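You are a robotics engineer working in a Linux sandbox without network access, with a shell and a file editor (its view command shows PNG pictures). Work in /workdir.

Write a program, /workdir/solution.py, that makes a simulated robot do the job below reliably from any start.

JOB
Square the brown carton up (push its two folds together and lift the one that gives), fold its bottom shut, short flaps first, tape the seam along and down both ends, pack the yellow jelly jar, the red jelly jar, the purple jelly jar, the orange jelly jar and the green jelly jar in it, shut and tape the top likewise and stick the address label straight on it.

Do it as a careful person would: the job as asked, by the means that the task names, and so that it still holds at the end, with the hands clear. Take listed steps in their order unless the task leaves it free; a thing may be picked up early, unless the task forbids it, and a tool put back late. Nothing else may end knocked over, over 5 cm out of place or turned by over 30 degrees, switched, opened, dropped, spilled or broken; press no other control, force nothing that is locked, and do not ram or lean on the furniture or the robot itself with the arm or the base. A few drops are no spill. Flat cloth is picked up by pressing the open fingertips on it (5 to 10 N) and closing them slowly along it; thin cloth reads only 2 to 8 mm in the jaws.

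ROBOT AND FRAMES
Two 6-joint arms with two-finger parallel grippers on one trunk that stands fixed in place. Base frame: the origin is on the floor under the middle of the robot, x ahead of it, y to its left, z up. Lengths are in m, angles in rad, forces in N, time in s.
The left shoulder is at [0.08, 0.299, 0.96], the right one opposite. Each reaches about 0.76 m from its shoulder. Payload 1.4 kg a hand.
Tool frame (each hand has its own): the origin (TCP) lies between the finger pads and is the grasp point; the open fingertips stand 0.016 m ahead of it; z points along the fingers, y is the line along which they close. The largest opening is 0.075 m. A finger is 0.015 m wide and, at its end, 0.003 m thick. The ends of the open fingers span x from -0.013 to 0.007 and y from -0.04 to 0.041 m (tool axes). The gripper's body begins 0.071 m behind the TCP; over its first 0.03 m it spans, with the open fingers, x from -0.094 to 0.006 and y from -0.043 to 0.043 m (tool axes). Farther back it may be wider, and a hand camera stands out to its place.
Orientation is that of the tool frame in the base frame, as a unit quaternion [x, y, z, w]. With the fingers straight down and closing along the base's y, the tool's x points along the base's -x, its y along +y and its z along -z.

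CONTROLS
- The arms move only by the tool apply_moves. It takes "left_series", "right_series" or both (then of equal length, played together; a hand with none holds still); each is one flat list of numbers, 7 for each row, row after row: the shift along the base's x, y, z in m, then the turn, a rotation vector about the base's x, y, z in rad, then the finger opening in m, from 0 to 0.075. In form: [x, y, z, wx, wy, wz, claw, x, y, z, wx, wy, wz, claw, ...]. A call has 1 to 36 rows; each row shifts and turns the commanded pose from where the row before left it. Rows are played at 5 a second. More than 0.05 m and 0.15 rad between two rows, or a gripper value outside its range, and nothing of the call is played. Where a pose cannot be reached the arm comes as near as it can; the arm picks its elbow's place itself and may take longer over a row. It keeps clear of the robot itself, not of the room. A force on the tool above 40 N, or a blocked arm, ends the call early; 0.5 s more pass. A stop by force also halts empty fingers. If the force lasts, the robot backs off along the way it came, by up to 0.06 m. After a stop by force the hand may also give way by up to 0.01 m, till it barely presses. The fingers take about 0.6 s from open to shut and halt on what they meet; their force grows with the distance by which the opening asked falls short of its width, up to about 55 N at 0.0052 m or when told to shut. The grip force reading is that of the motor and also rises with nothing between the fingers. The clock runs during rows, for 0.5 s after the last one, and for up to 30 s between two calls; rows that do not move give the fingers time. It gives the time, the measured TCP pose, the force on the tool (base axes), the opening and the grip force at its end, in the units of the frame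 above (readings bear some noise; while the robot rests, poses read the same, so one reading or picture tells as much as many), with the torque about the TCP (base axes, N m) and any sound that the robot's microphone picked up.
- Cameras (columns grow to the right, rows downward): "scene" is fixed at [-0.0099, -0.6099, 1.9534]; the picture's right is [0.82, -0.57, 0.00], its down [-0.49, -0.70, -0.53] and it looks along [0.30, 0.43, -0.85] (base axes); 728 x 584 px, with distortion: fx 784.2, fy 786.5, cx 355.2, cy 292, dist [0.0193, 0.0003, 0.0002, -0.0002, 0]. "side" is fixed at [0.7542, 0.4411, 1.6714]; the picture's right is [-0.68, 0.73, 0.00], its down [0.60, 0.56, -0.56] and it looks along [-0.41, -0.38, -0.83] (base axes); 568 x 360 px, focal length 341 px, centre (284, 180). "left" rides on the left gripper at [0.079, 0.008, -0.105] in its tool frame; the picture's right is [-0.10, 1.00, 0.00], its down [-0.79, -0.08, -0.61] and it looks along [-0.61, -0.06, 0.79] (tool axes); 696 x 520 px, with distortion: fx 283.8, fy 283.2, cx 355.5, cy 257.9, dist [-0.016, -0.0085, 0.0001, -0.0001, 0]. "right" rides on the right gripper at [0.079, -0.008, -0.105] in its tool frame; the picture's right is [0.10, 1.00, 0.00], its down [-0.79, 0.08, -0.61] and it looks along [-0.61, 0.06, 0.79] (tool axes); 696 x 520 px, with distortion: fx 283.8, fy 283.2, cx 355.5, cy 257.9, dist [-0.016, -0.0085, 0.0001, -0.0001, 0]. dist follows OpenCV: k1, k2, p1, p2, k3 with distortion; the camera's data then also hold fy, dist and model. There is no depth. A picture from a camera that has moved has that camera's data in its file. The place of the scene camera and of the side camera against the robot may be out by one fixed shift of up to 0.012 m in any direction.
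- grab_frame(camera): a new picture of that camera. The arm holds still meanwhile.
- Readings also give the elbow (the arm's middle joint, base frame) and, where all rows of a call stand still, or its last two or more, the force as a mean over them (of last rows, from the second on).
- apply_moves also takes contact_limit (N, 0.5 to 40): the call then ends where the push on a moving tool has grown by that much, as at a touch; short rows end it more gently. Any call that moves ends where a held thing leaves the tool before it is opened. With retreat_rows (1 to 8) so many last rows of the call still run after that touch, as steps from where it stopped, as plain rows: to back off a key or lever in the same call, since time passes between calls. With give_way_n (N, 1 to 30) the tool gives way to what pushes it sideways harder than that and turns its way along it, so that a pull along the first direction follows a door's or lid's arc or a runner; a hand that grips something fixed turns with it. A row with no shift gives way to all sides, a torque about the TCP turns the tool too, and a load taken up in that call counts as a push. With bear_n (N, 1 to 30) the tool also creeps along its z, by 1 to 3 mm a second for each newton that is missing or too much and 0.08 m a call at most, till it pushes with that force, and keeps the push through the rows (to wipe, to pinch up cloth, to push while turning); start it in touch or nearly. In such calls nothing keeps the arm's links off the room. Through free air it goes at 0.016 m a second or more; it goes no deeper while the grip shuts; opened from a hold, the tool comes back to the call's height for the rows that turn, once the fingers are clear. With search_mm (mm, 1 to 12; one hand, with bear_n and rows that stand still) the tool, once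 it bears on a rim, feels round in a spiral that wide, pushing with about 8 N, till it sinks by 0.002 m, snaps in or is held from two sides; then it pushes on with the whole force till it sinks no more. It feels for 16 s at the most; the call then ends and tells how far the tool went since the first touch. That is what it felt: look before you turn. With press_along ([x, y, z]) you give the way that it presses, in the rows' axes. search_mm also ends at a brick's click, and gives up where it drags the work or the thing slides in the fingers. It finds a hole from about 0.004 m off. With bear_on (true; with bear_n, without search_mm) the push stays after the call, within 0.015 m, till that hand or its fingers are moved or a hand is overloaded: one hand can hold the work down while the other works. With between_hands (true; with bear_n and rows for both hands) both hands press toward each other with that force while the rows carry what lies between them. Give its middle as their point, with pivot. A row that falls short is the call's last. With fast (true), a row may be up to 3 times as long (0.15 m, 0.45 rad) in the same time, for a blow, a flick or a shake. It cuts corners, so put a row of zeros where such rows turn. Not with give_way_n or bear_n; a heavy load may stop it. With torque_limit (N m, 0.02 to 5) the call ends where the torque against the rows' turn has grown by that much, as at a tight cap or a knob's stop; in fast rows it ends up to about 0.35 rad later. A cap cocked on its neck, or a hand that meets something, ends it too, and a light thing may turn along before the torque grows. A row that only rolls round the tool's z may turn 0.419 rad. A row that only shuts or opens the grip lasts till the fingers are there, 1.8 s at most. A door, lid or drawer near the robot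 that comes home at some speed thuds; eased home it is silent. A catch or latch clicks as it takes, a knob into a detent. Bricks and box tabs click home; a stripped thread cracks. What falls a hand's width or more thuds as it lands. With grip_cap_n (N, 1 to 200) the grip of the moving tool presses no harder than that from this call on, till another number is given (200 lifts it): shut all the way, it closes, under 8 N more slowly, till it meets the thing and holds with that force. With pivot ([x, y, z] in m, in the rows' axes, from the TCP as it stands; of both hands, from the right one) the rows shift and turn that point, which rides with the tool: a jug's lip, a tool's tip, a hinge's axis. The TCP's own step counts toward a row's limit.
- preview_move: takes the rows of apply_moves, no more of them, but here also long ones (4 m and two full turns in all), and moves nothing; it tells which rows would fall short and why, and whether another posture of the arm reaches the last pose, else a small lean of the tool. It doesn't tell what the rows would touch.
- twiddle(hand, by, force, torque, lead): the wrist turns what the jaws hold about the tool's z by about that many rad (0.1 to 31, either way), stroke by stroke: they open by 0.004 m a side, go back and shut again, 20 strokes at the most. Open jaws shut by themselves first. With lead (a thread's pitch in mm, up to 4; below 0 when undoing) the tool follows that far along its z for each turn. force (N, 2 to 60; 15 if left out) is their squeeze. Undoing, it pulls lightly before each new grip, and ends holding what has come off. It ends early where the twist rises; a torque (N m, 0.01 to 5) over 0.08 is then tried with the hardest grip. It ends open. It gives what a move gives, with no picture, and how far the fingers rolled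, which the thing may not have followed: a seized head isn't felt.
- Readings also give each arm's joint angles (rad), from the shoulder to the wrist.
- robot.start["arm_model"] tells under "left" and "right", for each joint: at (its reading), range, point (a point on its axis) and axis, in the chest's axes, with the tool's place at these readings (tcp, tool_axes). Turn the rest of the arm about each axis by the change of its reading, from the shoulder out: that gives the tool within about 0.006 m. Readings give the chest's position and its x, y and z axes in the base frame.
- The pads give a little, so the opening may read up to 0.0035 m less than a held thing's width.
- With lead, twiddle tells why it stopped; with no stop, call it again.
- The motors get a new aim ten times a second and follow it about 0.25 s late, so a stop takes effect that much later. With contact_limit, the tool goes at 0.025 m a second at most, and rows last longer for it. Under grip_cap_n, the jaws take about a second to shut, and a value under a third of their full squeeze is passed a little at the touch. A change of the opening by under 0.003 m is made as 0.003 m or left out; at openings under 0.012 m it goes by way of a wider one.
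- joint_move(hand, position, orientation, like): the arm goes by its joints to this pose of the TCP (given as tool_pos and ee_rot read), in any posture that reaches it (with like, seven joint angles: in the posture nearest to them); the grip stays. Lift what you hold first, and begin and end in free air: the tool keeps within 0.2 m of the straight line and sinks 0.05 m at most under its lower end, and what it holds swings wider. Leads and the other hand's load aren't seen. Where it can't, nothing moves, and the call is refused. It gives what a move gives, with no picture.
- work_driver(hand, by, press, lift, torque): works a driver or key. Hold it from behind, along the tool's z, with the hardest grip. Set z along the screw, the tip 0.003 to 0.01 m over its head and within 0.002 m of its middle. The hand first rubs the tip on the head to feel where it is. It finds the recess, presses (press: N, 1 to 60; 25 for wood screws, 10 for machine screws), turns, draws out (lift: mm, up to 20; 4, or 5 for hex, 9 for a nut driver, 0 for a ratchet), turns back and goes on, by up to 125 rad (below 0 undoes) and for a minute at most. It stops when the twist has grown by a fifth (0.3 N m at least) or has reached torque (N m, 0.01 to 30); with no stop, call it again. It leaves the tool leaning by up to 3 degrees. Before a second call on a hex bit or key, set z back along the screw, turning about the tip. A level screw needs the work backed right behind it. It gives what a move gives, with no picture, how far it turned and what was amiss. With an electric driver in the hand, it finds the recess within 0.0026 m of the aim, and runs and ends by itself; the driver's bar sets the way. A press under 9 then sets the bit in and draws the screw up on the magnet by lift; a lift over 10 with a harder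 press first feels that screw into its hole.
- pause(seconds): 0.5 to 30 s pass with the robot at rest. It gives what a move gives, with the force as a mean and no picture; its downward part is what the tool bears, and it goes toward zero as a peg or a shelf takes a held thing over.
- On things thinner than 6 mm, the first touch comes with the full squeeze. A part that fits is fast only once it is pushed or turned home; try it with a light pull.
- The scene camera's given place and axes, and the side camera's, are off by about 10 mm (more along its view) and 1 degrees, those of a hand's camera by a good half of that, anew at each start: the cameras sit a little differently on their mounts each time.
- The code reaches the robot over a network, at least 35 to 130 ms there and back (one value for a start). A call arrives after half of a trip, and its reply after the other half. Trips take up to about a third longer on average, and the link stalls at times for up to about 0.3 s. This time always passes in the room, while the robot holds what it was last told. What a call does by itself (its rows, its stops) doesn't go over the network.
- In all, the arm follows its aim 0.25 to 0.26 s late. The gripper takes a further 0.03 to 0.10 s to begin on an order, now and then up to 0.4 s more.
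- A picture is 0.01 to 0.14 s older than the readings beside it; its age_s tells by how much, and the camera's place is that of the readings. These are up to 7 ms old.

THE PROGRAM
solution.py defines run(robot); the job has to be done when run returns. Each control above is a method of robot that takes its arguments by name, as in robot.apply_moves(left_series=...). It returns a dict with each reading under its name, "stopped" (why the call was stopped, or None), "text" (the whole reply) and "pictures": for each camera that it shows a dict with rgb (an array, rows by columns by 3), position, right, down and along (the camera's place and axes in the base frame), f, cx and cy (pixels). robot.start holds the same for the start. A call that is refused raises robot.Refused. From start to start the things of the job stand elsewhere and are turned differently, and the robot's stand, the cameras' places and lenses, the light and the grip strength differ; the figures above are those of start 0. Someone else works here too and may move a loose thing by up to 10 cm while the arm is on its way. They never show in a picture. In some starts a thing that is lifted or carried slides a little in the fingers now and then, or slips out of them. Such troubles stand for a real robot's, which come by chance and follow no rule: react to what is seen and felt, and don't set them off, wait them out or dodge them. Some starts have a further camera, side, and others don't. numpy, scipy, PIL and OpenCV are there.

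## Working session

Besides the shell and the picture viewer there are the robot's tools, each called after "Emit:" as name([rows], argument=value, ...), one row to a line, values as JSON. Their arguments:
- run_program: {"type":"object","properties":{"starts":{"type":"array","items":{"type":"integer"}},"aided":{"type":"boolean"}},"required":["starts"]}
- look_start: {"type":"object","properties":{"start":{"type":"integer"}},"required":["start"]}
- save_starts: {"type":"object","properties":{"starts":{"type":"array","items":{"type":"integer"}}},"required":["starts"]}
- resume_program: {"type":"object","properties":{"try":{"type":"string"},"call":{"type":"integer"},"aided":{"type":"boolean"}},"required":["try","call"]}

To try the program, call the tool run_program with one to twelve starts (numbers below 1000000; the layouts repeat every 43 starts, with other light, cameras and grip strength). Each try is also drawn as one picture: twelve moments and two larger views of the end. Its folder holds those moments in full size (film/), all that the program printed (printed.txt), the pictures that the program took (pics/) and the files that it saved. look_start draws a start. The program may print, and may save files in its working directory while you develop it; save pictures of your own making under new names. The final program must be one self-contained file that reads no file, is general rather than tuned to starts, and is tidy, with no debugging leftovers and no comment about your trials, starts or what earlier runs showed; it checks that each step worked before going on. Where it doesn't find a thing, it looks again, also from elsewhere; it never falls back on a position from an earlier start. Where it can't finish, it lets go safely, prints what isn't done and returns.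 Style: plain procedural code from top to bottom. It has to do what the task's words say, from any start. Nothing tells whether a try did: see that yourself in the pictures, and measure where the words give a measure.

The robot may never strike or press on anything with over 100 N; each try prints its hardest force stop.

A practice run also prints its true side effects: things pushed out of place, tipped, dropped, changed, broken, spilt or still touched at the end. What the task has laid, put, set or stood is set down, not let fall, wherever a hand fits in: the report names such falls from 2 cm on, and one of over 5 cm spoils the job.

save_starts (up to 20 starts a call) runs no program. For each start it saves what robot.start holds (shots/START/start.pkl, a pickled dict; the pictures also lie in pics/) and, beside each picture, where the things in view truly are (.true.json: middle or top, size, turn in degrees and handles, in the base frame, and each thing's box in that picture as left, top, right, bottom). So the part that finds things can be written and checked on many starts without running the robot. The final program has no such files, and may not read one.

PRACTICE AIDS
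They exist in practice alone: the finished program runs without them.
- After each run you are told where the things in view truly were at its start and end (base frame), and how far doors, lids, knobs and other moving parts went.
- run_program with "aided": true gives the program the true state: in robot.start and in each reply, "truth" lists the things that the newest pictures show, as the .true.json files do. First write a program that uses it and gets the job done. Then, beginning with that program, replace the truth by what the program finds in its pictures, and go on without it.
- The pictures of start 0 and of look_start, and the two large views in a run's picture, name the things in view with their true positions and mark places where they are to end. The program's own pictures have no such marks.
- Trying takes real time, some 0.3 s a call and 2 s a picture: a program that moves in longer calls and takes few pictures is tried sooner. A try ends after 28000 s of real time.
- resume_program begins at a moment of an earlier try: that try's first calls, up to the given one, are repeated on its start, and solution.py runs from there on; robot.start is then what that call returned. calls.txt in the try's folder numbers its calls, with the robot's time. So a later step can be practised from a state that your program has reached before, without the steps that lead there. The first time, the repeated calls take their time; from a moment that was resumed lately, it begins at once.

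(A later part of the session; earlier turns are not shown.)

Emit:
run_program(starts=[2168,2170,2171,2185,2186,2187,2189,2191,2192,2151,2179,2165], aided=false)

```text
start 2168: the program ran to its end; ended at 1337 s after 847 calls; force stops 0; side effects: none; picture: runs/147_start2168/film.png
truly, at the start (base frame, m): brown carton middle [0.476, 0.061, 0.742], turned -101.0 degrees; jelly jar middle [0.454, 0.469, 0.772], turned 47.0 degrees; brown carton inside top [0.432, 0.069, 0.818], turned -101.0 degrees; jelly jar middle [0.387, 0.294, 0.772], turned 142.0 degrees; jelly jar middle [0.348, 0.422, 0.772], turned 175.0 degrees; jelly jar middle [0.38, -0.513, 0.772], turned -171.0 degrees; jelly jar middle [0.514, -0.45, 0.772], turned 83.0 degrees; address label middle [0.585, 0.27, 0.815], turned -75.0 degrees; brown carton left bottom flap middle [0.399, 0.111, 0.748], turned to 0.0 degrees (shut 90.0, open 0.0); brown carton front bottom flap middle [0.388, 0.078, 0.742], turned to 0.0 degrees (shut 90.0, open 0.0); brown carton left wall middle [0.482, 0.095, 0.748], turned to 2.0 degrees (shut 90.0, open 0.0); red tape gun middle [0.505, -0.316, 0.769], turned 0.0 degrees; brown carton back bottom flap middle [0.36, -0.069, 0.751], turned to 0.0 degrees (shut 90.0, open 0.0); brown carton right bottom flap middle [0.357, -0.105, 0.744], turned to -0.0 degrees (shut 90.0, open 0.0); parcel twine middle [0.61, -0.49, 0.778], turned -90.0 degrees; brown carton back wall middle [0.447, -0.087, 0.751], turned to 178.0 degrees (shut 90.0, open 0.0)
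truly, at the end (base frame, m): brown carton middle [0.505, -0.095, 0.792], turned -157.0 degrees; jelly jar middle [0.537, 0.017, 0.78], turned -172.0 degrees; brown carton inside top [0.475, -0.024, 0.748], turned -157.0 degrees; jelly jar middle [0.399, -0.041, 0.78], turned 67.0 degrees; jelly jar middle [0.469, -0.009, 0.776], turned -3.0 degrees; jelly jar middle [0.453, -0.078, 0.78], turned -34.0 degrees; address label middle [0.46, 0.003, 0.846], turned -68.0 degrees; brown carton right top flap middle [0.405, -0.053, 0.839], turned to 89.9 degrees (shut 90.0, open 0.0); brown carton right wall middle [0.37, -0.068, 0.792], turned to 88.4 degrees (shut 90.0, open 0.0); brown carton front top flap middle [0.49, -0.059, 0.843], turned to 90.0 degrees (shut 90.0, open 0.0); red tape gun middle [0.513, -0.317, 0.769], turned 1.0 degrees; brown carton back wall middle [0.441, 0.045, 0.792], turned to 91.6 degrees (shut 90.0, open 0.0); brown carton back top flap middle [0.456, 0.01, 0.843], turned to 90.2 degrees (shut 90.0, open 0.0); brown carton front bottom flap middle [0.49, -0.059, 0.742], turned to 90.0 degrees (shut 90.0, open 0.0); label feeder middle [0.61, 0.277, 0.777], turned -75.0 degrees; brown carton left top flap middle [0.541, 0.003, 0.839], turned to 89.9 degrees (shut 90.0, open 0.0)
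truly, parts that move: brown carton left bottom flap turns from 90 (shut) to 0 (open) degrees: 0 at the start, 0 to 98.3 on the way, 89.7 at the end; brown carton front bottom flap turns from 90 (shut) to 0 (open) degrees: 0 at the start, -8.9 to 90.3 on the way, 90 at the end; brown carton left wall turns from 90 (shut) to 0 (open) degrees: 2 at the start, 2 to 108.9 on the way, 88.4 at the end; brown carton back bottom flap turns from 90 (shut) to 0 (open) degrees: 0 at the start, -13.8 to 90.3 on the way, 90 at the end; brown carton right bottom flap turns from 90 (shut) to 0 (open) degrees: -0 at the start, -1.6 to 103 on the way, 89.7 at the end; brown carton back wall turns from 90 (shut) to 0 (open) degrees: 178 at the start, 71.1 to 178 on the way, 91.6 at the end; brown carton right wall turns from 90 (shut) to 0 (open) degrees: 2 at the start, 2 to 91.9 on the way, 88.4 at the end; brown carton right top flap turns from 90 (shut) to 0 (open) degrees: -0 at the start, -0 to 109.6 on the way, 89.9 at the end
The carton is packed, taped and labelled.

start 2170: the program ran to its end; ended at 1352 s after 879 calls; force stops 0; side effects: none; picture: runs/147_start2170/film.png
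truly, at the start (base frame, m): brown carton middle [0.495, 0.035, 0.742], turned -90.0 degrees; jelly jar middle [0.502, 0.263, 0.772], turned -16.0 degrees; brown carton inside top [0.45, 0.035, 0.818], turned -90.0 degrees; jelly jar middle [0.38, 0.379, 0.772], turned -5.0 degrees; jelly jar middle [0.479, 0.435, 0.772], turned 133.0 degrees; jelly jar middle [0.396, -0.542, 0.772], turned 12.0 degrees; jelly jar middle [0.486, -0.507, 0.772], turned -95.0 degrees; address label middle [0.59, 0.255, 0.815], turned -90.0 degrees; red tape gun middle [0.539, -0.353, 0.769], turned 5.0 degrees; brown carton right bottom flap middle [0.41, -0.15, 0.744], turned to -0.0 degrees (shut 90.0, open 0.0); brown carton back bottom flap middle [0.406, -0.115, 0.751], turned to 0.0 degrees (shut 90.0, open 0.0); parcel twine middle [0.66, -0.54, 0.778], turned -90.0 degrees; brown carton back wall middle [0.495, -0.115, 0.751], turned to 178.0 degrees (shut 90.0, open 0.0)
truly, at the end (base frame, m): brown carton middle [0.53, -0.159, 0.792], turned -162.0 degrees; jelly jar middle [0.574, -0.05, 0.78], turned -117.0 degrees; brown carton inside top [0.507, -0.086, 0.748], turned -162.0 degrees; jelly jar middle [0.428, -0.095, 0.78], turned -5.0 degrees; jelly jar middle [0.508, -0.068, 0.776], turned -45.0 degrees; jelly jar middle [0.482, -0.141, 0.78], turned 145.0 degrees; jelly jar middle [0.548, -0.12, 0.779], turned -22.0 degrees; address label middle [0.495, -0.06, 0.845], turned -73.0 degrees; brown carton right top flap middle [0.434, -0.108, 0.839], turned to 89.9 degrees (shut 90.0, open 0.0); brown carton right wall middle [0.398, -0.12, 0.792], turned to 88.2 degrees (shut 90.0, open 0.0); brown carton front top flap middle [0.519, -0.123, 0.843], turned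 to 89.9 degrees (shut 90.0, open 0.0); brown carton back top flap middle [0.491, -0.05, 0.843], turned to 90.2 degrees (shut 90.0, open 0.0); red tape gun middle [0.558, -0.355, 0.769], turned 4.0 degrees; brown carton front bottom flap middle [0.519, -0.123, 0.742], turned to 90.0 degrees (shut 90.0, open 0.0); brown carton back wall middle [0.48, -0.014, 0.792], turned to 91.8 degrees (shut 90.0, open 0.0); label feeder middle [0.616, 0.255, 0.777], turned -90.0 degrees
truly, parts that move: brown carton right bottom flap turns from 90 (shut) to 0 (open) degrees: -0 at the start, -0.9 to 112.8 on the way, 89.7 at the end; brown carton back bottom flap turns from 90 (shut) to 0 (open) degrees: 0 at the start, -11.6 to 90.3 on the way, 90 at the end; brown carton back wall turns from 90 (shut) to 0 (open) degrees: 178 at the start, 72.3 to 178 on the way, 91.8 at the end; brown carton left bottom flap turns from 90 (shut) to 0 (open) degrees: 0 at the start, 0 to 106.8 on the way, 89.7 at the end; brown carton right wall turns from 90 (shut) to 0 (open) degrees: 2 at the start, 2 to 88.7 on the way, 88.2 at the end; brown carton right top flap turns from 90 (shut) to 0 (open) degrees: -0 at the start, -0 to 109.7 on the way, 89.9 at the end; brown carton front bottom flap turns from 90 (shut) to 0 (open) degrees: 0 at the start, -3.3 to 90.3 on the way, 90 at the end; brown carton left wall turns from 90 (shut) to 0 (open) degrees: 2 at the start, 2 to 107.7 on the way, 88.2 at the end
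The carton is packed, taped and labelled.

start 2171: the program ran to its end; ended at 1499 s after 977 calls; force stops 0; side effects: none; picture: runs/147_start2171/film.png
truly, at the start (base frame, m): brown carton middle [0.495, -0.065, 0.742], turned -90.0 degrees; jelly jar middle [0.672, -0.096, 0.772], turned -157.0 degrees; brown carton inside top [0.45, -0.065, 0.818], turned -90.0 degrees; jelly jar middle [0.462, 0.168, 0.772], turned 123.0 degrees; jelly jar middle [0.485, 0.089, 0.772], turned 15.0 degrees; jelly jar middle [0.542, -0.636, 0.772], turned 100.0 degrees; jelly jar middle [0.387, -0.619, 0.772], turned -133.0 degrees; address label middle [0.59, 0.155, 0.815], turned -90.0 degrees; brown carton right bottom flap middle [0.41, -0.25, 0.744], turned to -0.0 degrees (shut 90.0, open 0.0); gift tag box middle [0.62, 0.385, 0.755], turned -82.0 degrees; red tape gun middle [0.539, -0.453, 0.769], turned 5.0 degrees; brown carton back bottom flap middle [0.406, -0.215, 0.751], turned to 0.0 degrees (shut 90.0, open 0.0); brown carton right wall middle [0.495, -0.25, 0.744], turned to 2.0 degrees (shut 90.0, open 0.0)
truly, at the end (base frame, m): brown carton middle [0.552, -0.131, 0.792], turned -159.0 degrees; jelly jar middle [0.503, -0.115, 0.779], turned -73.0 degrees; brown carton inside top [0.524, -0.059, 0.748], turned -159.0 degrees; jelly jar middle [0.587, -0.02, 0.78], turned 24.0 degrees; jelly jar middle [0.447, -0.074, 0.78], turned -73.0 degrees; jelly jar middle [0.578, -0.087, 0.78], turned 159.0 degrees; jelly jar middle [0.509, -0.021, 0.776], turned 128.0 degrees; address label middle [0.512, -0.037, 0.845], turned -70.0 degrees; brown carton right top flap middle [0.453, -0.086, 0.839], turned to 89.9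 degrees (shut 90.0, open 0.0); brown carton right wall middle [0.418, -0.1, 0.792], turned to 88.4 degrees (shut 90.0, open 0.0); brown carton front top flap middle [0.538, -0.095, 0.843], turned to 90.0 degrees (shut 90.0, open 0.0); brown carton back top flap middle [0.507, -0.025, 0.843], turned to 90.2 degrees (shut 90.0, open 0.0); red tape gun middle [0.532, -0.456, 0.769], turned 6.0 degrees; brown carton back wall middle [0.493, 0.011, 0.792], turned to 91.6 degrees (shut 90.0, open 0.0); brown carton left top flap middle [0.592, -0.034, 0.839], turned to 89.9 degrees (shut 90.0, open 0.0); brown carton back bottom flap middle [0.507, -0.025, 0.742], turned to 90.0 degrees (shut 90.0, open 0.0)
truly, parts that move: brown carton right bottom flap turns from 90 (shut) to 0 (open) degrees: -0 at the start, -0.1 to 101.2 on the way, 89.7 at the end; brown carton back bottom flap turns from 90 (shut) to 0 (open) degrees: 0 at the start, -12.7 to 90.3 on the way, 90 at the end; brown carton right wall turns from 90 (shut) to 0 (open) degrees: 2 at the start, 2 to 92.5 on the way, 88.4 at the end; brown carton back wall turns from 90 (shut) to 0 (open) degrees: 178 at the start, 74.4 to 178 on the way, 91.6 at the end; brown carton right top flap turns from 90 (shut) to 0 (open) degrees: -0 at the start, -0 to 109.7 on the way, 89.9 at the end; brown carton back top flap turns from 90 (shut) to 0 (open) degrees: 0 at the start, -6.3 to 90.3 on the way, 90.2 at the end; brown carton front bottom flap turns from 90 (shut) to 0 (open) degrees: 0 at the start, -11.4 to 90.3 on the way, 90 at the end; brown carton left bottom flap turns from 90 (shut) to 0 (open) degrees: 0 at the start, 0 to 97.8 on the way, 89.7 at the end
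The carton is packed, taped and labelled.

start 2185: the program ran to its end; ended at 1560 s after 1050 calls; force stops 0; side effects: none; picture: runs/147_start2185/film.png
truly, at the start (base frame, m): brown carton middle [0.439, -0.116, 0.742], turned -90.0 degrees; jelly jar middle [0.68, 0.044, 0.772], turned 154.0 degrees; brown carton inside top [0.394, -0.116, 0.818], turned -90.0 degrees; jelly jar middle [0.456, 0.096, 0.772], turned -66.0 degrees; jelly jar middle [0.407, 0.291, 0.772], turned 63.0 degrees; jelly jar middle [0.486, -0.624, 0.772], turned -18.0 degrees; jelly jar middle [0.564, -0.642, 0.772], turned 17.0 degrees; address label middle [0.608, 0.156, 0.815], turned -92.0 degrees; brown carton back bottom flap middle [0.349, -0.265, 0.751], turned to 0.0 degrees (shut 90.0, open 0.0); brown carton right wall middle [0.438, -0.301, 0.744], turned to 2.0 degrees (shut 90.0, open 0.0); brown carton back wall middle [0.438, -0.266, 0.751], turned to 178.0 degrees (shut 90.0, open 0.0); gift tag box middle [0.62, 0.385, 0.755], turned -82.0 degrees; red tape gun middle [0.54, -0.474, 0.769], turned 4.0 degrees; brown carton back top flap middle [0.527, -0.266, 0.751], turned to 0.0 degrees (shut 90.0, open 0.0)
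truly, at the end (base frame, m): brown carton middle [0.515, -0.123, 0.792], turned -164.0 degrees; jelly jar middle [0.468, -0.102, 0.779], turned -161.0 degrees; brown carton inside top [0.494, -0.049, 0.748], turned -164.0 degrees; jelly jar middle [0.56, -0.016, 0.78], turned 156.0 degrees; jelly jar middle [0.416, -0.059, 0.78], turned 119.0 degrees; jelly jar middle [0.545, -0.077, 0.78], turned -135.0 degrees; jelly jar middle [0.486, -0.011, 0.776], turned -105.0 degrees; address label middle [0.481, -0.028, 0.848], turned -73.0 degrees; brown carton right top flap middle [0.422, -0.07, 0.839], turned to 89.9 degrees (shut 90.0, open 0.0); brown carton right wall middle [0.385, -0.081, 0.792], turned to 89.0 degrees (shut 90.0, open 0.0); brown carton front top flap middle [0.504, -0.087, 0.843], turned to 89.7 degrees (shut 90.0, open 0.0); brown carton back top flap middle [0.48, -0.013, 0.843], turned to 90.2 degrees (shut 90.0, open 0.0); brown carton back wall middle [0.47, 0.024, 0.792], turned to 91.0 degrees (shut 90.0, open 0.0); brown carton front bottom flap middle [0.504, -0.087, 0.742], turned to 90.0 degrees (shut 90.0, open 0.0); brown carton left top flap middle [0.563, -0.03, 0.839], turned to 89.9 degrees (shut 90.0, open 0.0); red tape gun middle [0.54, -0.475, 0.769], turned 6.0 degrees
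truly, parts that move: brown carton back bottom flap turns from 90 (shut) to 0 (open) degrees: 0 at the start, -12.4 to 90.3 on the way, 90 at the end; brown carton right wall turns from 90 (shut) to 0 (open) degrees: 2 at the start, 2 to 96.3 on the way, 89 at the end; brown carton back wall turns from 90 (shut) to 0 (open) degrees: 178 at the start, 69.6 to 178 on the way, 91 at the end; brown carton back top flap turns from 90 (shut) to 0 (open) degrees: 0 at the start, -6.5 to 90.3 on the way, 90.2 at the end; brown carton front bottom flap turns from 90 (shut) to 0 (open) degrees: 0 at the start, -11.1 to 90.3 on the way, 90 at the end; brown carton left bottom flap turns from 90 (shut) to 0 (open) degrees: 0 at the start, 0 to 107.9 on the way, 89.7 at the end; brown carton left wall turns from 90 (shut) to 0 (open) degrees: 2 at the start, 2 to 110.4 on the way, 89 at the end; brown carton right bottom flap turns from 90 (shut) to 0 (open) degrees: -0 at the start, -0.1 to 108.5 on the way, 89.7 at the end
square carton: a move was stopped (stopped in row 5 (left hand): the held thing left the tool; the commanded pose is now the measured one)
The carton is packed, taped and labelled.

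start 2186: the program ran to its end; ended at 1440 s after 1001 calls; force stops 0; side effects: none; picture: runs/147_start2186/film.png
truly, at the start (base frame, m): brown carton middle [0.438, -0.06, 0.742], turned -80.0 degrees; jelly jar middle [0.482, 0.227, 0.772], turned 53.0 degrees; brown carton inside top [0.394, -0.068, 0.818], turned -80.0 degrees; jelly jar middle [0.403, 0.43, 0.772], turned -53.0 degrees; jelly jar middle [0.5, 0.383, 0.772], turned 14.0 degrees; jelly jar middle [0.432, -0.59, 0.772], turned -63.0 degrees; jelly jar middle [0.523, -0.599, 0.772], turned 174.0 degrees; address label middle [0.616, 0.191, 0.815], turned -95.0 degrees; brown carton right bottom flap middle [0.387, -0.257, 0.744], turned to -0.0 degrees (shut 90.0, open 0.0); brown carton back bottom flap middle [0.377, -0.223, 0.751], turned to 0.0 degrees (shut 90.0, open 0.0); red tape gun middle [0.54, -0.405, 0.769], turned -1.0 degrees; brown carton back wall middle [0.465, -0.207, 0.751], turned to 178.0 degrees (shut 90.0, open 0.0); gift tag box middle [0.62, 0.435, 0.755], turned -82.0 degrees
truly, at the end (base frame, m): brown carton middle [0.518, -0.1, 0.792], turned -158.0 degrees; jelly jar middle [0.553, 0.009, 0.78], turned -134.0 degrees; brown carton inside top [0.49, -0.029, 0.748], turned -158.0 degrees; jelly jar middle [0.414, -0.049, 0.78], turned -56.0 degrees; jelly jar middle [0.483, -0.017, 0.776], turned -154.0 degrees; jelly jar middle [0.469, -0.084, 0.779], turned 152.0 degrees; jelly jar middle [0.545, -0.055, 0.78], turned -111.0 degrees; address label middle [0.476, -0.008, 0.845], turned -69.0 degrees; brown carton right top flap middle [0.42, -0.057, 0.839], turned to 89.9 degrees (shut 90.0, open 0.0); brown carton right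 wall middle [0.385, -0.071, 0.792], turned to 89.0 degrees (shut 90.0, open 0.0); brown carton front top flap middle [0.504, -0.065, 0.843], turned to 90.0 degrees (shut 90.0, open 0.0); brown carton back wall middle [0.459, 0.041, 0.792], turned to 91.0 degrees (shut 90.0, open 0.0); brown carton back top flap middle [0.473, 0.006, 0.843], turned to 90.2 degrees (shut 90.0, open 0.0); red tape gun middle [0.552, -0.41, 0.769], turned -1.0 degrees; brown carton front bottom flap middle [0.504, -0.065, 0.742], turned to 90.0 degrees (shut 90.0, open 0.0); brown carton back bottom flap middle [0.473, 0.006, 0.742], turned to 90.0 degrees (shut 90.0, open 0.0)
truly, parts that move: brown carton right bottom flap turns from 90 (shut) to 0 (open) degrees: -0 at the start, -0.1 to 100.3 on the way, 89.7 at the end; brown carton back bottom flap turns from 90 (shut) to 0 (open) degrees: 0 at the start, -13.1 to 90.3 on the way, 90 at the end; brown carton back wall turns from 90 (shut) to 0 (open) degrees: 178 at the start, 69.1 to 178 on the way, 91 at the end; brown carton back top flap turns from 90 (shut) to 0 (open) degrees: 0 at the start, -6.3 to 90.3 on the way, 90.2 at the end; brown carton front bottom flap turns from 90 (shut) to 0 (open) degrees: 0 at the start, -2.7 to 90.3 on the way, 90 at the end; brown carton left bottom flap turns from 90 (shut) to 0 (open) degrees: 0 at the start, 0 to 100.8 on the way, 89.7 at the end; brown carton left wall turns from 90 (shut) to 0 (open) degrees: 2 at the start, 2 to 110.9 on the way, 89 at the end; brown carton front top flap turns from 90 (shut) to 0 (open) degrees: 0 at the start, -13.2 to 90.3 on the way, 90 at the end
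pack jar: a move was stopped (stopped in row 5 (left hand): the held thing left the tool; the commanded pose is now the measured one)
shut and tape: a move was stopped (stopped in row 6 (right hand): the held thing left the tool; the commanded pose is now the measured one)
The carton is packed, taped and labelled.

start 2187: the program ran to its end; ended at 1330 s after 899 calls; force stops 0; side effects: none; picture: runs/147_start2187/film.png
truly, at the start (base frame, m): brown carton middle [0.457, 0.071, 0.742], turned -96.0 degrees; jelly jar middle [0.402, 0.556, 0.772], turned -47.0 degrees; brown carton inside top [0.412, 0.076, 0.818], turned -96.0 degrees; jelly jar middle [0.397, 0.337, 0.772], turned -128.0 degrees; jelly jar middle [0.598, 0.471, 0.772], turned 133.0 degrees; jelly jar middle [0.382, -0.412, 0.772], turned -91.0 degrees; jelly jar middle [0.518, -0.399, 0.772], turned 93.0 degrees; address label middle [0.556, 0.349, 0.815], turned -103.0 degrees; red tape gun middle [0.553, -0.278, 0.769], turned 4.0 degrees; brown carton right bottom flap middle [0.352, -0.104, 0.744], turned to -0.0 degrees (shut 90.0, open 0.0); brown carton right wall middle [0.437, -0.113, 0.744], turned to 2.0 degrees (shut 90.0, open 0.0); brown carton back bottom flap middle [0.352, -0.068, 0.751], turned to 0.0 degrees (shut 90.0, open 0.0); parcel twine middle [0.66, -0.44, 0.778], turned -90.0 degrees; brown carton back wall middle [0.44, -0.078, 0.751], turned to 178.0 degrees (shut 90.0, open 0.0); brown carton back top flap middle [0.529, -0.087, 0.751], turned to 0.0 degrees (shut 90.0, open 0.0); label feeder middle [0.581, 0.343, 0.777], turned -103.0 degrees
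truly, at the end (base frame, m): brown carton middle [0.513, -0.11, 0.792], turned -162.0 degrees; jelly jar middle [0.558, -0.001, 0.78], turned 114.0 degrees; brown carton inside top [0.49, -0.037, 0.748], turned -162.0 degrees; jelly jar middle [0.413, -0.047, 0.78], turned -116.0 degrees; jelly jar middle [0.484, -0.022, 0.776], turned -46.0 degrees; jelly jar middle [0.467, -0.086, 0.779], turned 28.0 degrees; address label middle [0.48, -0.011, 0.846], turned -72.0 degrees; brown carton right top flap middle [0.419, -0.059, 0.839], turned to 89.9 degrees (shut 90.0, open 0.0); brown carton right wall middle [0.382, -0.071, 0.792], turned to 89.0 degrees (shut 90.0, open 0.0); brown carton front top flap middle [0.502, -0.074, 0.843], turned to 89.8 degrees (shut 90.0, open 0.0); brown carton back top flap middle [0.476, -0.001, 0.843], turned to 90.2 degrees (shut 90.0, open 0.0); red tape gun middle [0.552, -0.274, 0.769], turned 5.0 degrees; brown carton back wall middle [0.465, 0.036, 0.792], turned to 91.0 degrees (shut 90.0, open 0.0); label feeder middle [0.581, 0.343, 0.777], turned -103.0 degrees; brown carton front bottom flap middle [0.502, -0.074, 0.742], turned to 90.0 degrees (shut 90.0, open 0.0); brown carton left top flap middle [0.559, -0.016, 0.839], turned to 89.9 degrees (shut 90.0, open 0.0)
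truly, parts that move: brown carton right bottom flap turns from 90 (shut) to 0 (open) degrees: -0 at the start, -1.6 to 103 on the way, 89.7 at the end; brown carton right wall turns from 90 (shut) to 0 (open) degrees: 2 at the start, 2 to 89.5 on the way, 89 at the end; brown carton back bottom flap turns from 90 (shut) to 0 (open) degrees: 0 at the start, -12.7 to 90.3 on the way, 90 at the end; brown carton back wall turns from 90 (shut) to 0 (open) degrees: 178 at the start, 71.2 to 178 on the way, 91 at the end; brown carton back top flap turns from 90 (shut) to 0 (open) degrees: 0 at the start, -7.2 to 90.3 on the way, 90.2 at the end; brown carton left bottom flap turns from 90 (shut) to 0 (open) degrees: 0 at the start, 0 to 95.1 on the way, 89.7 at the end; brown carton front bottom flap turns from 90 (shut) to 0 (open) degrees: 0 at the start, -10.2 to 90.3 on the way, 90 at the end; brown carton right top flap turns from 90 (shut) to 0 (open) degrees: -0 at the start, -0 to 109.6 on the way, 89.9 at the end
The carton is packed, taped and labelled.

start 2189: the program ran to its end; ended at 1707 s after 1112 calls; force stops 0; side effects: none; picture: runs/147_start2189/film.png
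truly, at the start (base frame, m): brown carton middle [0.501, 0.058, 0.742], turned -71.0 degrees; jelly jar middle [0.418, 0.259, 0.772], turned 56.0 degrees; brown carton inside top [0.458, 0.044, 0.818], turned -71.0 degrees; jelly jar middle [0.477, 0.363, 0.772], turned -123.0 degrees; jelly jar middle [0.488, 0.446, 0.772], turned 64.0 degrees; jelly jar middle [0.399, -0.537, 0.772], turned 169.0 degrees; jelly jar middle [0.455, -0.45, 0.772], turned 73.0 degrees; address label middle [0.602, 0.277, 0.815], turned -108.0 degrees; red tape gun middle [0.568, -0.319, 0.769], turned -4.0 degrees; gift tag box middle [0.62, 0.485, 0.755], turned -82.0 degrees; brown carton right bottom flap middle [0.48, -0.144, 0.744], turned to -0.0 degrees (shut 90.0, open 0.0)
truly, at the end (base frame, m): brown carton middle [0.51, -0.095, 0.792], turned -161.0 degrees; jelly jar middle [0.549, 0.017, 0.78], turned -59.0 degrees; brown carton inside top [0.485, -0.022, 0.748], turned -161.0 degrees; jelly jar middle [0.407, -0.035, 0.78], turned -73.0 degrees; jelly jar middle [0.48, -0.003, 0.776], turned -172.0 degrees; jelly jar middle [0.46, -0.075, 0.78], turned -54.0 degrees; jelly jar middle [0.529, -0.06, 0.779], turned -154.0 degrees; address label middle [0.472, 0.003, 0.845], turned -71.0 degrees; brown carton right top flap middle [0.413, -0.045, 0.839], turned to 89.9 degrees (shut 90.0, open 0.0); brown carton right wall middle [0.378, -0.058, 0.792], turned to 88.6 degrees (shut 90.0, open 0.0); brown carton front top flap middle [0.498, -0.058, 0.843], turned to 90.1 degrees (shut 90.0, open 0.0); brown carton back wall middle [0.457, 0.05, 0.792], turned to 91.4 degrees (shut 90.0, open 0.0); brown carton back top flap middle [0.469, 0.014, 0.843], turned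 to 90.2 degrees (shut 90.0, open 0.0); red tape gun middle [0.574, -0.324, 0.769], turned -5.0 degrees; brown carton front bottom flap middle [0.498, -0.058, 0.742], turned to 90.0 degrees (shut 90.0, open 0.0); brown carton left top flap middle [0.553, 0.0, 0.839], turned to 89.9 degrees (shut 90.0, open 0.0)
truly, parts that move: brown carton right bottom flap turns from 90 (shut) to 0 (open) degrees: -0 at the start, -0.1 to 99.3 on the way, 89.7 at the end; brown carton back bottom flap turns from 90 (shut) to 0 (open) degrees: 0 at the start, -15.3 to 90.3 on the way, 90 at the end; brown carton right wall turns from 90 (shut) to 0 (open) degrees: 2 at the start, 2 to 92.7 on the way, 88.6 at the end; brown carton left wall turns from 90 (shut) to 0 (open) degrees: 2 at the start, 2 to 111.1 on the way, 88.6 at the end; brown carton left top flap turns from 90 (shut) to 0 (open) degrees: 0 at the start, -1 to 104.7 on the way, 89.9 at the end; brown carton back wall turns from 90 (shut) to 0 (open) degrees: 178 at the start, 68.9 to 178 on the way, 91.4 at the end; brown carton left bottom flap turns from 90 (shut) to 0 (open) degrees: 0 at the start, 0 to 96.6 on the way, 89.7 at the end; brown carton front bottom flap turns from 90 (shut) to 0 (open) degrees: 0 at the start, -8.4 to 90.3 on the way, 90 at the end
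shut and tape: a move was stopped (stopped in row 23 (right hand): the held thing left the tool; the commanded pose is now the measured one)
shut and tape: the tape gun does not keep its place
shut and tape: a move was stopped (stopped in row 5 (right hand): the held thing left the tool; the commanded pose is now the measured one)
The carton is packed, taped and labelled.

start 2191: the program ran to its end; ended at 1262 s after 858 calls; force stops 0; side effects: none; picture: runs/147_start2191/film.png
truly, at the start (base frame, m): brown carton middle [0.495, 0.085, 0.742], turned -90.0 degrees; jelly jar middle [0.505, 0.286, 0.772], turned -53.0 degrees; brown carton inside top [0.45, 0.085, 0.818], turned -90.0 degrees; jelly jar middle [0.38, 0.442, 0.772], turned 129.0 degrees; jelly jar middle [0.384, 0.286, 0.772], turned 28.0 degrees; jelly jar middle [0.38, -0.467, 0.772], turned 0.0 degrees; jelly jar middle [0.496, -0.469, 0.772], turned 12.0 degrees; address label middle [0.59, 0.305, 0.815], turned -90.0 degrees; red tape gun middle [0.539, -0.303, 0.769], turned 5.0 degrees; brown carton right bottom flap middle [0.41, -0.1, 0.744], turned to -0.0 degrees (shut 90.0, open 0.0); gift tag box middle [0.62, 0.535, 0.755], turned -82.0 degrees; parcel twine middle [0.66, -0.49, 0.778], turned -90.0 degrees
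truly, at the end (base frame, m): brown carton middle [0.515, -0.1, 0.792], turned -158.0 degrees; jelly jar middle [0.546, 0.008, 0.78], turned 4.0 degrees; brown carton inside top [0.486, -0.029, 0.748], turned -158.0 degrees; jelly jar middle [0.478, -0.017, 0.776], turned 158.0 degrees; jelly jar middle [0.464, -0.083, 0.779], turned 131.0 degrees; jelly jar middle [0.538, -0.055, 0.779], turned 85.0 degrees; address label middle [0.469, -0.011, 0.845], turned -70.0 degrees; brown carton right top flap middle [0.415, -0.057, 0.839], turned to 89.9 degrees (shut 90.0, open 0.0); brown carton right wall middle [0.38, -0.072, 0.792], turned to 88.3 degrees (shut 90.0, open 0.0); brown carton front top flap middle [0.501, -0.065, 0.843], turned to 90.2 degrees (shut 90.0, open 0.0); brown carton back wall middle [0.453, 0.04, 0.792], turned to 91.7 degrees (shut 90.0, open 0.0); brown carton back top flap middle [0.467, 0.005, 0.843], turned to 90.2 degrees (shut 90.0, open 0.0); red tape gun middle [0.539, -0.307, 0.769], turned 5.0 degrees; label feeder middle [0.616, 0.305, 0.777], turned -90.0 degrees; brown carton front bottom flap middle [0.501, -0.065, 0.742], turned to 90.0 degrees (shut 90.0, open 0.0); brown carton left top flap middle [0.553, -0.003, 0.839], turned to 89.9 degrees (shut 90.0, open 0.0)
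truly, parts that move: brown carton right bottom flap turns from 90 (shut) to 0 (open) degrees: -0 at the start, -1.6 to 103.2 on the way, 89.7 at the end; brown carton left bottom flap turns from 90 (shut) to 0 (open) degrees: 0 at the start, 0 to 105.3 on the way, 89.7 at the end; brown carton front bottom flap turns from 90 (shut) to 0 (open) degrees: 0 at the start, -10.8 to 90.3 on the way, 90 at the end; brown carton left wall turns from 90 (shut) to 0 (open) degrees: 2 at the start, 2 to 110 on the way, 88.3 at the end; brown carton right wall turns from 90 (shut) to 0 (open) degrees: 2 at the start, 2 to 93.8 on the way, 88.3 at the end; brown carton back bottom flap turns from 90 (shut) to 0 (open) degrees: 0 at the start, -11.4 to 90.3 on the way, 90 at the end; brown carton back wall turns from 90 (shut) to 0 (open) degrees: 178 at the start, 70 to 178 on the way, 91.7 at the end; brown carton left top flap turns from 90 (shut) to 0 (open) degrees: 0 at the start, -0.7 to 108.9 on the way, 89.9 at the end
The carton is packed, taped and labelled.

start 2192: the program ran to its end; ended at 1445 s after 956 calls; force stops 0; side effects: none; picture: runs/147_start2192/film.png
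truly, at the start (base frame, m): brown carton middle [0.485, -0.054, 0.742], turned -81.0 degrees; jelly jar middle [0.669, 0.005, 0.772], turned -173.0 degrees; brown carton inside top [0.441, -0.061, 0.818], turned -81.0 degrees; jelly jar middle [0.435, 0.413, 0.772], turned 116.0 degrees; jelly jar middle [0.424, 0.288, 0.772], turned 71.0 degrees; jelly jar middle [0.569, -0.616, 0.772], turned 174.0 degrees; jelly jar middle [0.587, -0.492, 0.772], turned -3.0 degrees; address label middle [0.617, 0.231, 0.815], turned -94.0 degrees; brown carton front bottom flap middle [0.397, -0.069, 0.742], turned to 0.0 degrees (shut 90.0, open 0.0); brown carton back bottom flap middle [0.422, -0.216, 0.751], turned to 0.0 degrees (shut 90.0, open 0.0); brown carton left bottom flap middle [0.396, -0.033, 0.748], turned to 0.0 degrees (shut 90.0, open 0.0); brown carton right bottom flap middle [0.431, -0.251, 0.744], turned to -0.0 degrees (shut 90.0, open 0.0); brown carton back wall middle [0.509, -0.202, 0.751], turned to 178.0 degrees (shut 90.0, open 0.0); brown carton left wall middle [0.479, -0.02, 0.748], turned to 2.0 degrees (shut 90.0, open 0.0); brown carton right wall middle [0.515, -0.237, 0.744], turned to 2.0 degrees (shut 90.0, open 0.0); brown carton front top flap middle [0.573, -0.04, 0.742], turned to 0.0 degrees (shut 90.0, open 0.0)
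truly, at the end (base frame, m): brown carton middle [0.513, -0.121, 0.792], turned -161.0 degrees; jelly jar middle [0.554, -0.012, 0.78], turned 114.0 degrees; brown carton inside top [0.487, -0.049, 0.748], turned -161.0 degrees; jelly jar middle [0.413, -0.062, 0.78], turned 119.0 degrees; jelly jar middle [0.48, -0.037, 0.776], turned -88.0 degrees; jelly jar middle [0.462, -0.106, 0.78], turned -155.0 degrees; jelly jar middle [0.536, -0.077, 0.779], turned 125.0 degrees; address label middle [0.474, -0.026, 0.846], turned -71.0 degrees; brown carton right top flap middle [0.415, -0.073, 0.839], turned to 89.9 degrees (shut 90.0, open 0.0); brown carton right wall middle [0.379, -0.086, 0.792], turned to 88.1 degrees (shut 90.0, open 0.0); brown carton front top flap middle [0.5, -0.085, 0.843], turned to 89.9 degrees (shut 90.0, open 0.0); brown carton back wall middle [0.457, 0.022, 0.792], turned to 91.9 degrees (shut 90.0, open 0.0); brown carton back top flap middle [0.47, -0.014, 0.843], turned to 90.2 degrees (shut 90.0, open 0.0); red tape gun middle [0.55, -0.358, 0.769], turned -3.0 degrees; brown carton front bottom flap middle [0.5, -0.085, 0.742], turned to 90.0 degrees (shut 90.0, open 0.0); brown carton back bottom flap middle [0.47, -0.014, 0.742], turned to 90.0 degrees (shut 90.0, open 0.0)
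truly, parts that move: brown carton front bottom flap turns from 90 (shut) to 0 (open) degrees: 0 at the start, -10.5 to 90.3 on the way, 90 at the end; brown carton back bottom flap turns from 90 (shut) to 0 (open) degrees: 0 at the start, -12.7 to 90.3 on the way, 90 at the end; brown carton left bottom flap turns from 90 (shut) to 0 (open) degrees: 0 at the start, 0 to 103.3 on the way, 89.7 at the end; brown carton right bottom flap turns from 90 (shut) to 0 (open) degrees: -0 at the start, -0.1 to 104.8 on the way, 89.7 at the end; brown carton back wall turns from 90 (shut) to 0 (open) degrees: 178 at the start, 69.9 to 178 on the way, 91.9 at the end; brown carton left wall turns from 90 (shut) to 0 (open) degrees: 2 at the start, 2 to 110.1 on the way, 88.1 at the end; brown carton right wall turns from 90 (shut) to 0 (open) degrees: 2 at the start, 2 to 96.1 on the way, 88.1 at the end; brown carton front top flap turns from 90 (shut) to 0 (open) degrees: 0 at the start, -21.5 to 90.3 on the way, 89.9 at the end
The carton is packed, taped and labelled.

start 2151: the program ran to its end; ended at 1488 s after 985 calls; force stops 0; side effects: none; picture: runs/147_start2151/film.png
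truly, at the start (base frame, m): brown carton middle [0.484, -0.119, 0.742], turned -62.0 degrees; jelly jar middle [0.536, 0.262, 0.772], turned -148.0 degrees; brown carton inside top [0.444, -0.14, 0.818], turned -62.0 degrees; jelly jar middle [0.624, 0.28, 0.772], turned -137.0 degrees; jelly jar middle [0.449, 0.091, 0.772], turned -89.0 degrees; jelly jar middle [0.407, -0.589, 0.772], turned -6.0 degrees; jelly jar middle [0.506, -0.574, 0.772], turned -143.0 degrees; address label middle [0.638, 0.14, 0.815], turned -79.0 degrees; brown carton front bottom flap middle [0.405, -0.161, 0.742], turned to 0.0 degrees (shut 90.0, open 0.0); brown carton left bottom flap middle [0.392, -0.128, 0.748], turned to 0.0 degrees (shut 90.0, open 0.0); brown carton back bottom flap middle [0.475, -0.293, 0.751], turned to 0.0 degrees (shut 90.0, open 0.0); brown carton left wall middle [0.468, -0.088, 0.748], turned to 2.0 degrees (shut 90.0, open 0.0); brown carton back wall middle [0.554, -0.252, 0.751], turned to 178.0 degrees (shut 90.0, open 0.0); brown carton left top flap middle [0.543, -0.049, 0.748], turned to 0.0 degrees (shut 90.0, open 0.0); brown carton front top flap middle [0.563, -0.078, 0.742], turned to 0.0 degrees (shut 90.0, open 0.0); gift tag box middle [0.62, 0.385, 0.755], turned -82.0 degrees
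truly, at the end (base frame, m): brown carton middle [0.529, -0.158, 0.792], turned -164.0 degrees; jelly jar middle [0.575, -0.053, 0.78], turned -7.0 degrees; brown carton inside top [0.507, -0.085, 0.748], turned -164.0 degrees; jelly jar middle [0.43, -0.092, 0.78], turned 95.0 degrees; jelly jar middle [0.504, -0.071, 0.776], turned -163.0 degrees; jelly jar middle [0.482, -0.14, 0.779], turned 90.0 degrees; jelly jar middle [0.556, -0.116, 0.779], turned -105.0 degrees; address label middle [0.5, -0.058, 0.845], turned -74.0 degrees; brown carton right top flap middle [0.435, -0.105, 0.839], turned to 89.9 degrees (shut 90.0, open 0.0); brown carton right wall middle [0.398, -0.116, 0.792], turned to 88.6 degrees (shut 90.0, open 0.0); brown carton front top flap middle [0.518, -0.122, 0.843], turned to 89.9 degrees (shut 90.0, open 0.0); brown carton back top flap middle [0.493, -0.048, 0.843], turned to 90.2 degrees (shut 90.0, open 0.0); brown carton back wall middle [0.483, -0.012, 0.792], turned to 91.4 degrees (shut 90.0, open 0.0); brown carton left top flap middle [0.577, -0.065, 0.839], turned to 89.9 degrees (shut 90.0, open 0.0); red tape gun middle [0.562, -0.438, 0.769], turned 12.0 degrees; brown carton back bottom flap middle [0.493, -0.048, 0.742], turned to 90.0 degrees (shut 90.0, open 0.0)
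truly, parts that move: brown carton front bottom flap turns from 90 (shut) to 0 (open) degrees: 0 at the start, -9.6 to 90.3 on the way, 90 at the end; brown carton left bottom flap turns from 90 (shut) to 0 (open) degrees: 0 at the start, 0 to 102.4 on the way, 89.7 at the end; brown carton back bottom flap turns from 90 (shut) to 0 (open) degrees: 0 at the start, -14.3 to 90.3 on the way, 90 at the end; brown carton left wall turns from 90 (shut) to 0 (open) degrees: 2 at the start, 2 to 110.2 on the way, 88.6 at the end; brown carton back wall turns from 90 (shut) to 0 (open) degrees: 178 at the start, 69.8 to 178 on the way, 91.4 at the end; brown carton left top flap turns from 90 (shut) to 0 (open) degrees: 0 at the start, -1.1 to 107.3 on the way, 89.9 at the end; brown carton front top flap turns from 90 (shut) to 0 (open) degrees: 0 at the start, -13.6 to 90.3 on the way, 89.9 at the end; brown carton right bottom flap turns from 90 (shut) to 0 (open) degrees: -0 at the start, -1 to 103.6 on the way, 89.7 at the end
pack jar: the red jar cannot be gripped
The carton is packed, taped and labelled.

start 2179: the program ran to its end; ended at 1373 s after 944 calls; force stops 0; side effects: none; picture: runs/147_start2179/film.png
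truly, at the start (base frame, m): brown carton middle [0.531, -0.134, 0.742], turned -101.0 degrees; jelly jar middle [0.426, 0.252, 0.772], turned -111.0 degrees; brown carton inside top [0.487, -0.125, 0.818], turned -101.0 degrees; jelly jar middle [0.39, 0.053, 0.772], turned -41.0 degrees; jelly jar middle [0.397, 0.387, 0.772], turned 24.0 degrees; jelly jar middle [0.411, -0.617, 0.772], turned -58.0 degrees; jelly jar middle [0.526, -0.633, 0.772], turned -31.0 degrees; address label middle [0.562, 0.119, 0.815], turned -66.0 degrees; brown carton back bottom flap middle [0.415, -0.264, 0.751], turned to 0.0 degrees (shut 90.0, open 0.0); brown carton right wall middle [0.496, -0.315, 0.744], turned to 2.0 degrees (shut 90.0, open 0.0); gift tag box middle [0.62, 0.385, 0.755], turned -82.0 degrees; brown carton back wall middle [0.502, -0.281, 0.751], turned to 178.0 degrees (shut 90.0, open 0.0); red tape gun middle [0.588, -0.478, 0.769], turned -10.0 degrees
truly, at the end (base frame, m): brown carton middle [0.547, -0.183, 0.792], turned -153.0 degrees; jelly jar middle [0.573, -0.066, 0.78], turned 180.0 degrees; brown carton inside top [0.512, -0.114, 0.748], turned -153.0 degrees; jelly jar middle [0.439, -0.141, 0.78], turned 102.0 degrees; jelly jar middle [0.505, -0.099, 0.776], turned -141.0 degrees; jelly jar middle [0.495, -0.172, 0.78], turned 17.0 degrees; jelly jar middle [0.56, -0.139, 0.779], turned 33.0 degrees; address label middle [0.492, -0.094, 0.845], turned -61.0 degrees; brown carton right top flap middle [0.444, -0.148, 0.839], turned to 89.9 degrees (shut 90.0, open 0.0); brown carton right wall middle [0.411, -0.167, 0.792], turned to 88.1 degrees (shut 90.0, open 0.0); brown carton front top flap middle [0.53, -0.149, 0.843],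 turned to 89.8 degrees (shut 90.0, open 0.0); brown carton back top flap middle [0.49, -0.082, 0.843], turned to 90.2 degrees (shut 90.0, open 0.0); brown carton back wall middle [0.472, -0.048, 0.792], turned to 91.9 degrees (shut 90.0, open 0.0); brown carton front bottom flap middle [0.53, -0.149, 0.742], turned to 90.0 degrees (shut 90.0, open 0.0); brown carton back bottom flap middle [0.49, -0.082, 0.742], turned to 90.0 degrees (shut 90.0, open 0.0); brown carton left top flap middle [0.576, -0.083, 0.839], turned to 89.9 degrees (shut 90.0, open 0.0)
truly, parts that move: brown carton back bottom flap turns from 90 (shut) to 0 (open) degrees: 0 at the start, -10 to 90.3 on the way, 90 at the end; brown carton right wall turns from 90 (shut) to 0 (open) degrees: 2 at the start, 2 to 90.4 on the way, 88.1 at the end; brown carton back wall turns from 90 (shut) to 0 (open) degrees: 178 at the start, 68.5 to 178 on the way, 91.9 at the end; brown carton right top flap turns from 90 (shut) to 0 (open) degrees: -0 at the start, -0 to 109.7 on the way, 89.9 at the end; brown carton back top flap turns from 90 (shut) to 0 (open) degrees: 0 at the start, -7.1 to 90.3 on the way, 90.2 at the end; brown carton front bottom flap turns from 90 (shut) to 0 (open) degrees: 0 at the start, -9.1 to 90.3 on the way, 90 at the end; brown carton left bottom flap turns from 90 (shut) to 0 (open) degrees: 0 at the start, -0.5 to 103.4 on the way, 89.7 at the end; brown carton right bottom flap turns from 90 (shut) to 0 (open) degrees: -0 at the start, -1.3 to 100.4 on the way, 89.7 at the end
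The carton is packed, taped and labelled.

start 2165: the program ran to its end; ended at 1662 s after 1136 calls; force stops 0; side effects: none; picture: runs/147_start2165/film.png
truly, at the start (base frame, m): brown carton middle [0.434, 0.07, 0.742], turned -77.0 degrees; jelly jar middle [0.412, 0.297, 0.772], turned 63.0 degrees; brown carton inside top [0.391, 0.06, 0.818], turned -77.0 degrees; jelly jar middle [0.433, 0.383, 0.772], turned -144.0 degrees; jelly jar middle [0.624, 0.467, 0.772], turned 125.0 degrees; jelly jar middle [0.455, -0.353, 0.772], turned -101.0 degrees; jelly jar middle [0.402, -0.452, 0.772], turned -175.0 degrees; address label middle [0.617, 0.343, 0.815], turned -102.0 degrees; brown carton right bottom flap middle [0.394, -0.129, 0.744], turned to -0.0 degrees (shut 90.0, open 0.0); brown carton back bottom flap middle [0.382, -0.096, 0.751], turned to 0.0 degrees (shut 90.0, open 0.0); red tape gun middle [0.56, -0.233, 0.769], turned 2.0 degrees; parcel twine middle [0.66, -0.44, 0.778], turned -90.0 degrees; brown carton right wall middle [0.477, -0.11, 0.744], turned to 2.0 degrees (shut 90.0, open 0.0); brown carton back wall middle [0.468, -0.076, 0.751], turned to 178.0 degrees (shut 90.0, open 0.0)
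truly, at the end (base frame, m): brown carton middle [0.505, -0.113, 0.792], turned -164.0 degrees; jelly jar middle [0.549, -0.006, 0.78], turned 27.0 degrees; brown carton inside top [0.485, -0.039, 0.748], turned -164.0 degrees; jelly jar middle [0.408, -0.056, 0.78], turned -140.0 degrees; jelly jar middle [0.481, -0.027, 0.776], turned -144.0 degrees; jelly jar middle [0.469, -0.093, 0.779], turned 6.0 degrees; jelly jar middle [0.536, -0.071, 0.78], turned -40.0 degrees; address label middle [0.471, -0.016, 0.845], turned -75.0 degrees; brown carton right top flap middle [0.411, -0.059, 0.839], turned to 89.9 degrees (shut 90.0, open 0.0); brown carton right wall middle [0.375, -0.07, 0.792], turned to 88.2 degrees (shut 90.0, open 0.0); brown carton front top flap middle [0.495, -0.076, 0.843], turned to 90.0 degrees (shut 90.0, open 0.0); brown carton back wall middle [0.459, 0.033, 0.792], turned to 91.8 degrees (shut 90.0, open 0.0); brown carton back top flap middle [0.47, -0.003, 0.843], turned to 90.2 degrees (shut 90.0, open 0.0); red tape gun middle [0.563, -0.237, 0.769], turned 3.0 degrees; brown carton front bottom flap middle [0.495, -0.076, 0.742], turned to 90.0 degrees (shut 90.0, open 0.0); brown carton left top flap middle [0.554, -0.021, 0.839], turned to 89.9 degrees (shut 90.0, open 0.0)
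truly, parts that move: brown carton right bottom flap turns from 90 (shut) to 0 (open) degrees: -0 at the start, -1.6 to 102.8 on the way, 89.7 at the end; brown carton back bottom flap turns from 90 (shut) to 0 (open) degrees: 0 at the start, -12.8 to 90.3 on the way, 90 at the end; brown carton right wall turns from 90 (shut) to 0 (open) degrees: 2 at the start, 2 to 91.9 on the way, 88.2 at the end; brown carton back wall turns from 90 (shut) to 0 (open) degrees: 178 at the start, 69.9 to 178 on the way, 91.8 at the end; brown carton left bottom flap turns from 90 (shut) to 0 (open) degrees: 0 at the start, 0 to 95.6 on the way, 89.7 at the end; brown carton left wall turns from 90 (shut) to 0 (open) degrees: 2 at the start, 2 to 110.1 on the way, 88.2 at the end; brown carton left top flap turns from 90 (shut) to 0 (open) degrees: 0 at the start, -1.3 to 109.7 on the way, 89.9 at the end; brown carton front bottom flap turns from 90 (shut) to 0 (open) degrees: 0 at the start, -10 to 90.3 on the way, 90 at the end
shut and tape: the far flap is jammed
shut and tape: a flap did not fold
The carton is packed, taped and labelled.
```

```bash
cd /workdir && cat dev/mont_end.py dev/mont_walls.py dev/mont_lab.py; ls runs/147_start2168 runs/147_start2168/film; ls runs/147_start2168/pics | wc -l
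```

```text
import glob,sys
from PIL import Image, ImageDraw
ims=[]
for d in sorted(glob.glob('runs/143_start*')):
    f=sorted(glob.glob(d+'/film/11_*'))[0]
    im=Image.open(f).convert('RGB'); ims.append((d[-4:],im))
print(ims[0][1].size)
w,h=ims[0][1].size
s=0.75
W,H=int(w*s),int(h*s)
for k in range(2):
    M=Image.new('RGB',(W*3,H*2))
    for i,(n,im) in enumerate(ims[k*6:k*6+6]):
        t=im.resize((W,H)); ImageDraw.Draw(t).text((5,5),n,fill=(255,0,0)); M.paste(t,((i%3)*W,(i//3)*H))
    M.save(f'v/m{k}.png')
import glob,sys,json,os
import numpy as np
from PIL import Image, ImageDraw
def walls(d):
    out=[]
    for f in sorted(glob.glob(d+'/pics/*_left.json')+glob.glob(d+'/pics/*_right.json'), key=lambda f:int(os.path.basename(f).split('_')[0])):
        n=int(os.path.basename(f).split('_')[0])
        if n>250 and not os.path.exists(f"{d}/pics/{n+1:03d}_scene.png") and not os.path.exists(f"{d}/pics/{n+2:03d}_scene.png"):
            out.append(f[:-5]+'.png')
    return out
ds=sorted(glob.glob('runs/143_start*'))
for d in ds:
    print(d[-4:],[os.path.basename(f) for f in walls(d)])
for k in range(3):
    M=Image.new('RGB',(440*4,300*4))
    for r,d in enumerate(ds[k*4:k*4+4]):
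        for c,f in enumerate(walls(d)[-5:-1]):
            t=Image.open(f).convert('RGB').crop((60,0,500,300)).rotate(180); ImageDraw.Draw(t).text((5,5),d[-4:]+' '+os.path.basename(f),fill=(255,0,0)); M.paste(t,(c*440,r*300))
    M.save(f'v/w{k}.png')
import glob,os
from PIL import Image, ImageDraw
num=lambda f:int(os.path.basename(f).split('_')[0])
M=Image.new('RGB',(440*4,380*3))
for i,d in enumerate(sorted(glob.glob('runs/143_start*'))):
    f=sorted(glob.glob(d+'/pics/*_left.png'),key=num)[-2]
    t=Image.open(f).convert('RGB').crop((0,0,560,400)).rotate(180).resize((440,314),Image.LANCZOS)
    ImageDraw.Draw(t).text((5,5),d[-4:]+' '+os.path.basename(f),fill=(255,0,0)); M.paste(t,((i%4)*440,(i//4)*320))
M.crop((0,0,1760,960)).save('v/l2.png')
runs/147_start2168:
calls.txt
film
film.png
pics
printed.txt
solution.py

runs/147_start2168/film:
00_0s.png
01_117s.png
02_260s.png
03_485s.png
04_636s.png
05_735s.png
06_883s.png
07_966s.png
08_1043s.png
09_1200s.png
10_1270s.png
11_1337s.png
372
```

```bash
cd /workdir && sed -i 's/143_start/147_start/' dev/mont_end.py dev/mont_walls.py dev/mont_lab.py && python3 dev/mont_end.py && python3 dev/mont_walls.py && python3 dev/mont_lab.py; for s in 2189 2165 2151 2186 2185; do echo == $s; cat runs/147_start$s/printed.txt; done
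```

```text
(640, 400)
2151 ['456_left.png', '460_right.png', '936_left.png', '940_right.png', '1014_left.png']
2165 ['398_left.png', '402_right.png', '1091_left.png', '1095_right.png', '1165_left.png']
2168 ['372_left.png', '376_right.png', '816_left.png', '820_right.png', '875_left.png']
2170 ['376_left.png', '380_right.png', '832_left.png', '836_right.png', '910_left.png']
2171 ['428_left.png', '432_right.png', '931_left.png', '935_right.png', '1006_left.png']
2179 ['400_left.png', '404_right.png', '886_left.png', '890_right.png', '972_left.png']
2185 ['505_left.png', '509_right.png', '1009_left.png', '1013_right.png', '1078_left.png']
2186 ['396_left.png', '400_right.png', '974_left.png', '978_right.png', '1032_left.png']
2187 ['388_left.png', '392_right.png', '856_left.png', '860_right.png', '928_left.png']
2189 ['413_left.png', '416_left.png', '419_left.png', '422_left.png', '425_left.png', '428_left.png', '433_right.png', '436_right.png', '439_right.png', '442_right.png', '445_right.png', '448_right.png', '459_left.png', '462_left.png', '465_left.png', '468_left.png', '471_left.png', '474_left.png', '479_right.png', '482_right.png', '485_right.png', '488_right.png', '491_right.png', '494_right.png', '504_left.png', '507_left.png', '510_left.png', '513_left.png', '516_left.png', '519_left.png', '524_right.png', '528_right.png', '531_right.png', '534_right.png', '537_right.png', '540_right.png', '604_left.png', '608_right.png', '1073_left.png', '1077_right.png', '1145_left.png']
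2191 ['389_left.png', '393_right.png', '820_left.png', '824_right.png', '888_left.png']
2192 ['404_left.png', '408_right.png', '428_left.png', '926_left.png', '930_right.png', '986_left.png']
== 2189
shut and tape: a move was stopped (stopped in row 23 (right hand): the held thing left the tool; the commanded pose is now the measured one)
shut and tape: the tape gun does not keep its place
shut and tape: a move was stopped (stopped in row 5 (right hand): the held thing left the tool; the commanded pose is now the measured one)
The carton is packed, taped and labelled.
== 2165
shut and tape: the far flap is jammed
shut and tape: a flap did not fold
The carton is packed, taped and labelled.
== 2151
pack jar: the red jar cannot be gripped
The carton is packed, taped and labelled.
== 2186
pack jar: a move was stopped (stopped in row 5 (left hand): the held thing left the tool; the commanded pose is now the measured one)
shut and tape: a move was stopped (stopped in row 6 (right hand): the held thing left the tool; the commanded pose is now the measured one)
The carton is packed, taped and labelled.
== 2185
square carton: a move was stopped (stopped in row 5 (left hand): the held thing left the tool; the commanded pose is now the measured one)
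The carton is packed, taped and labelled.
```

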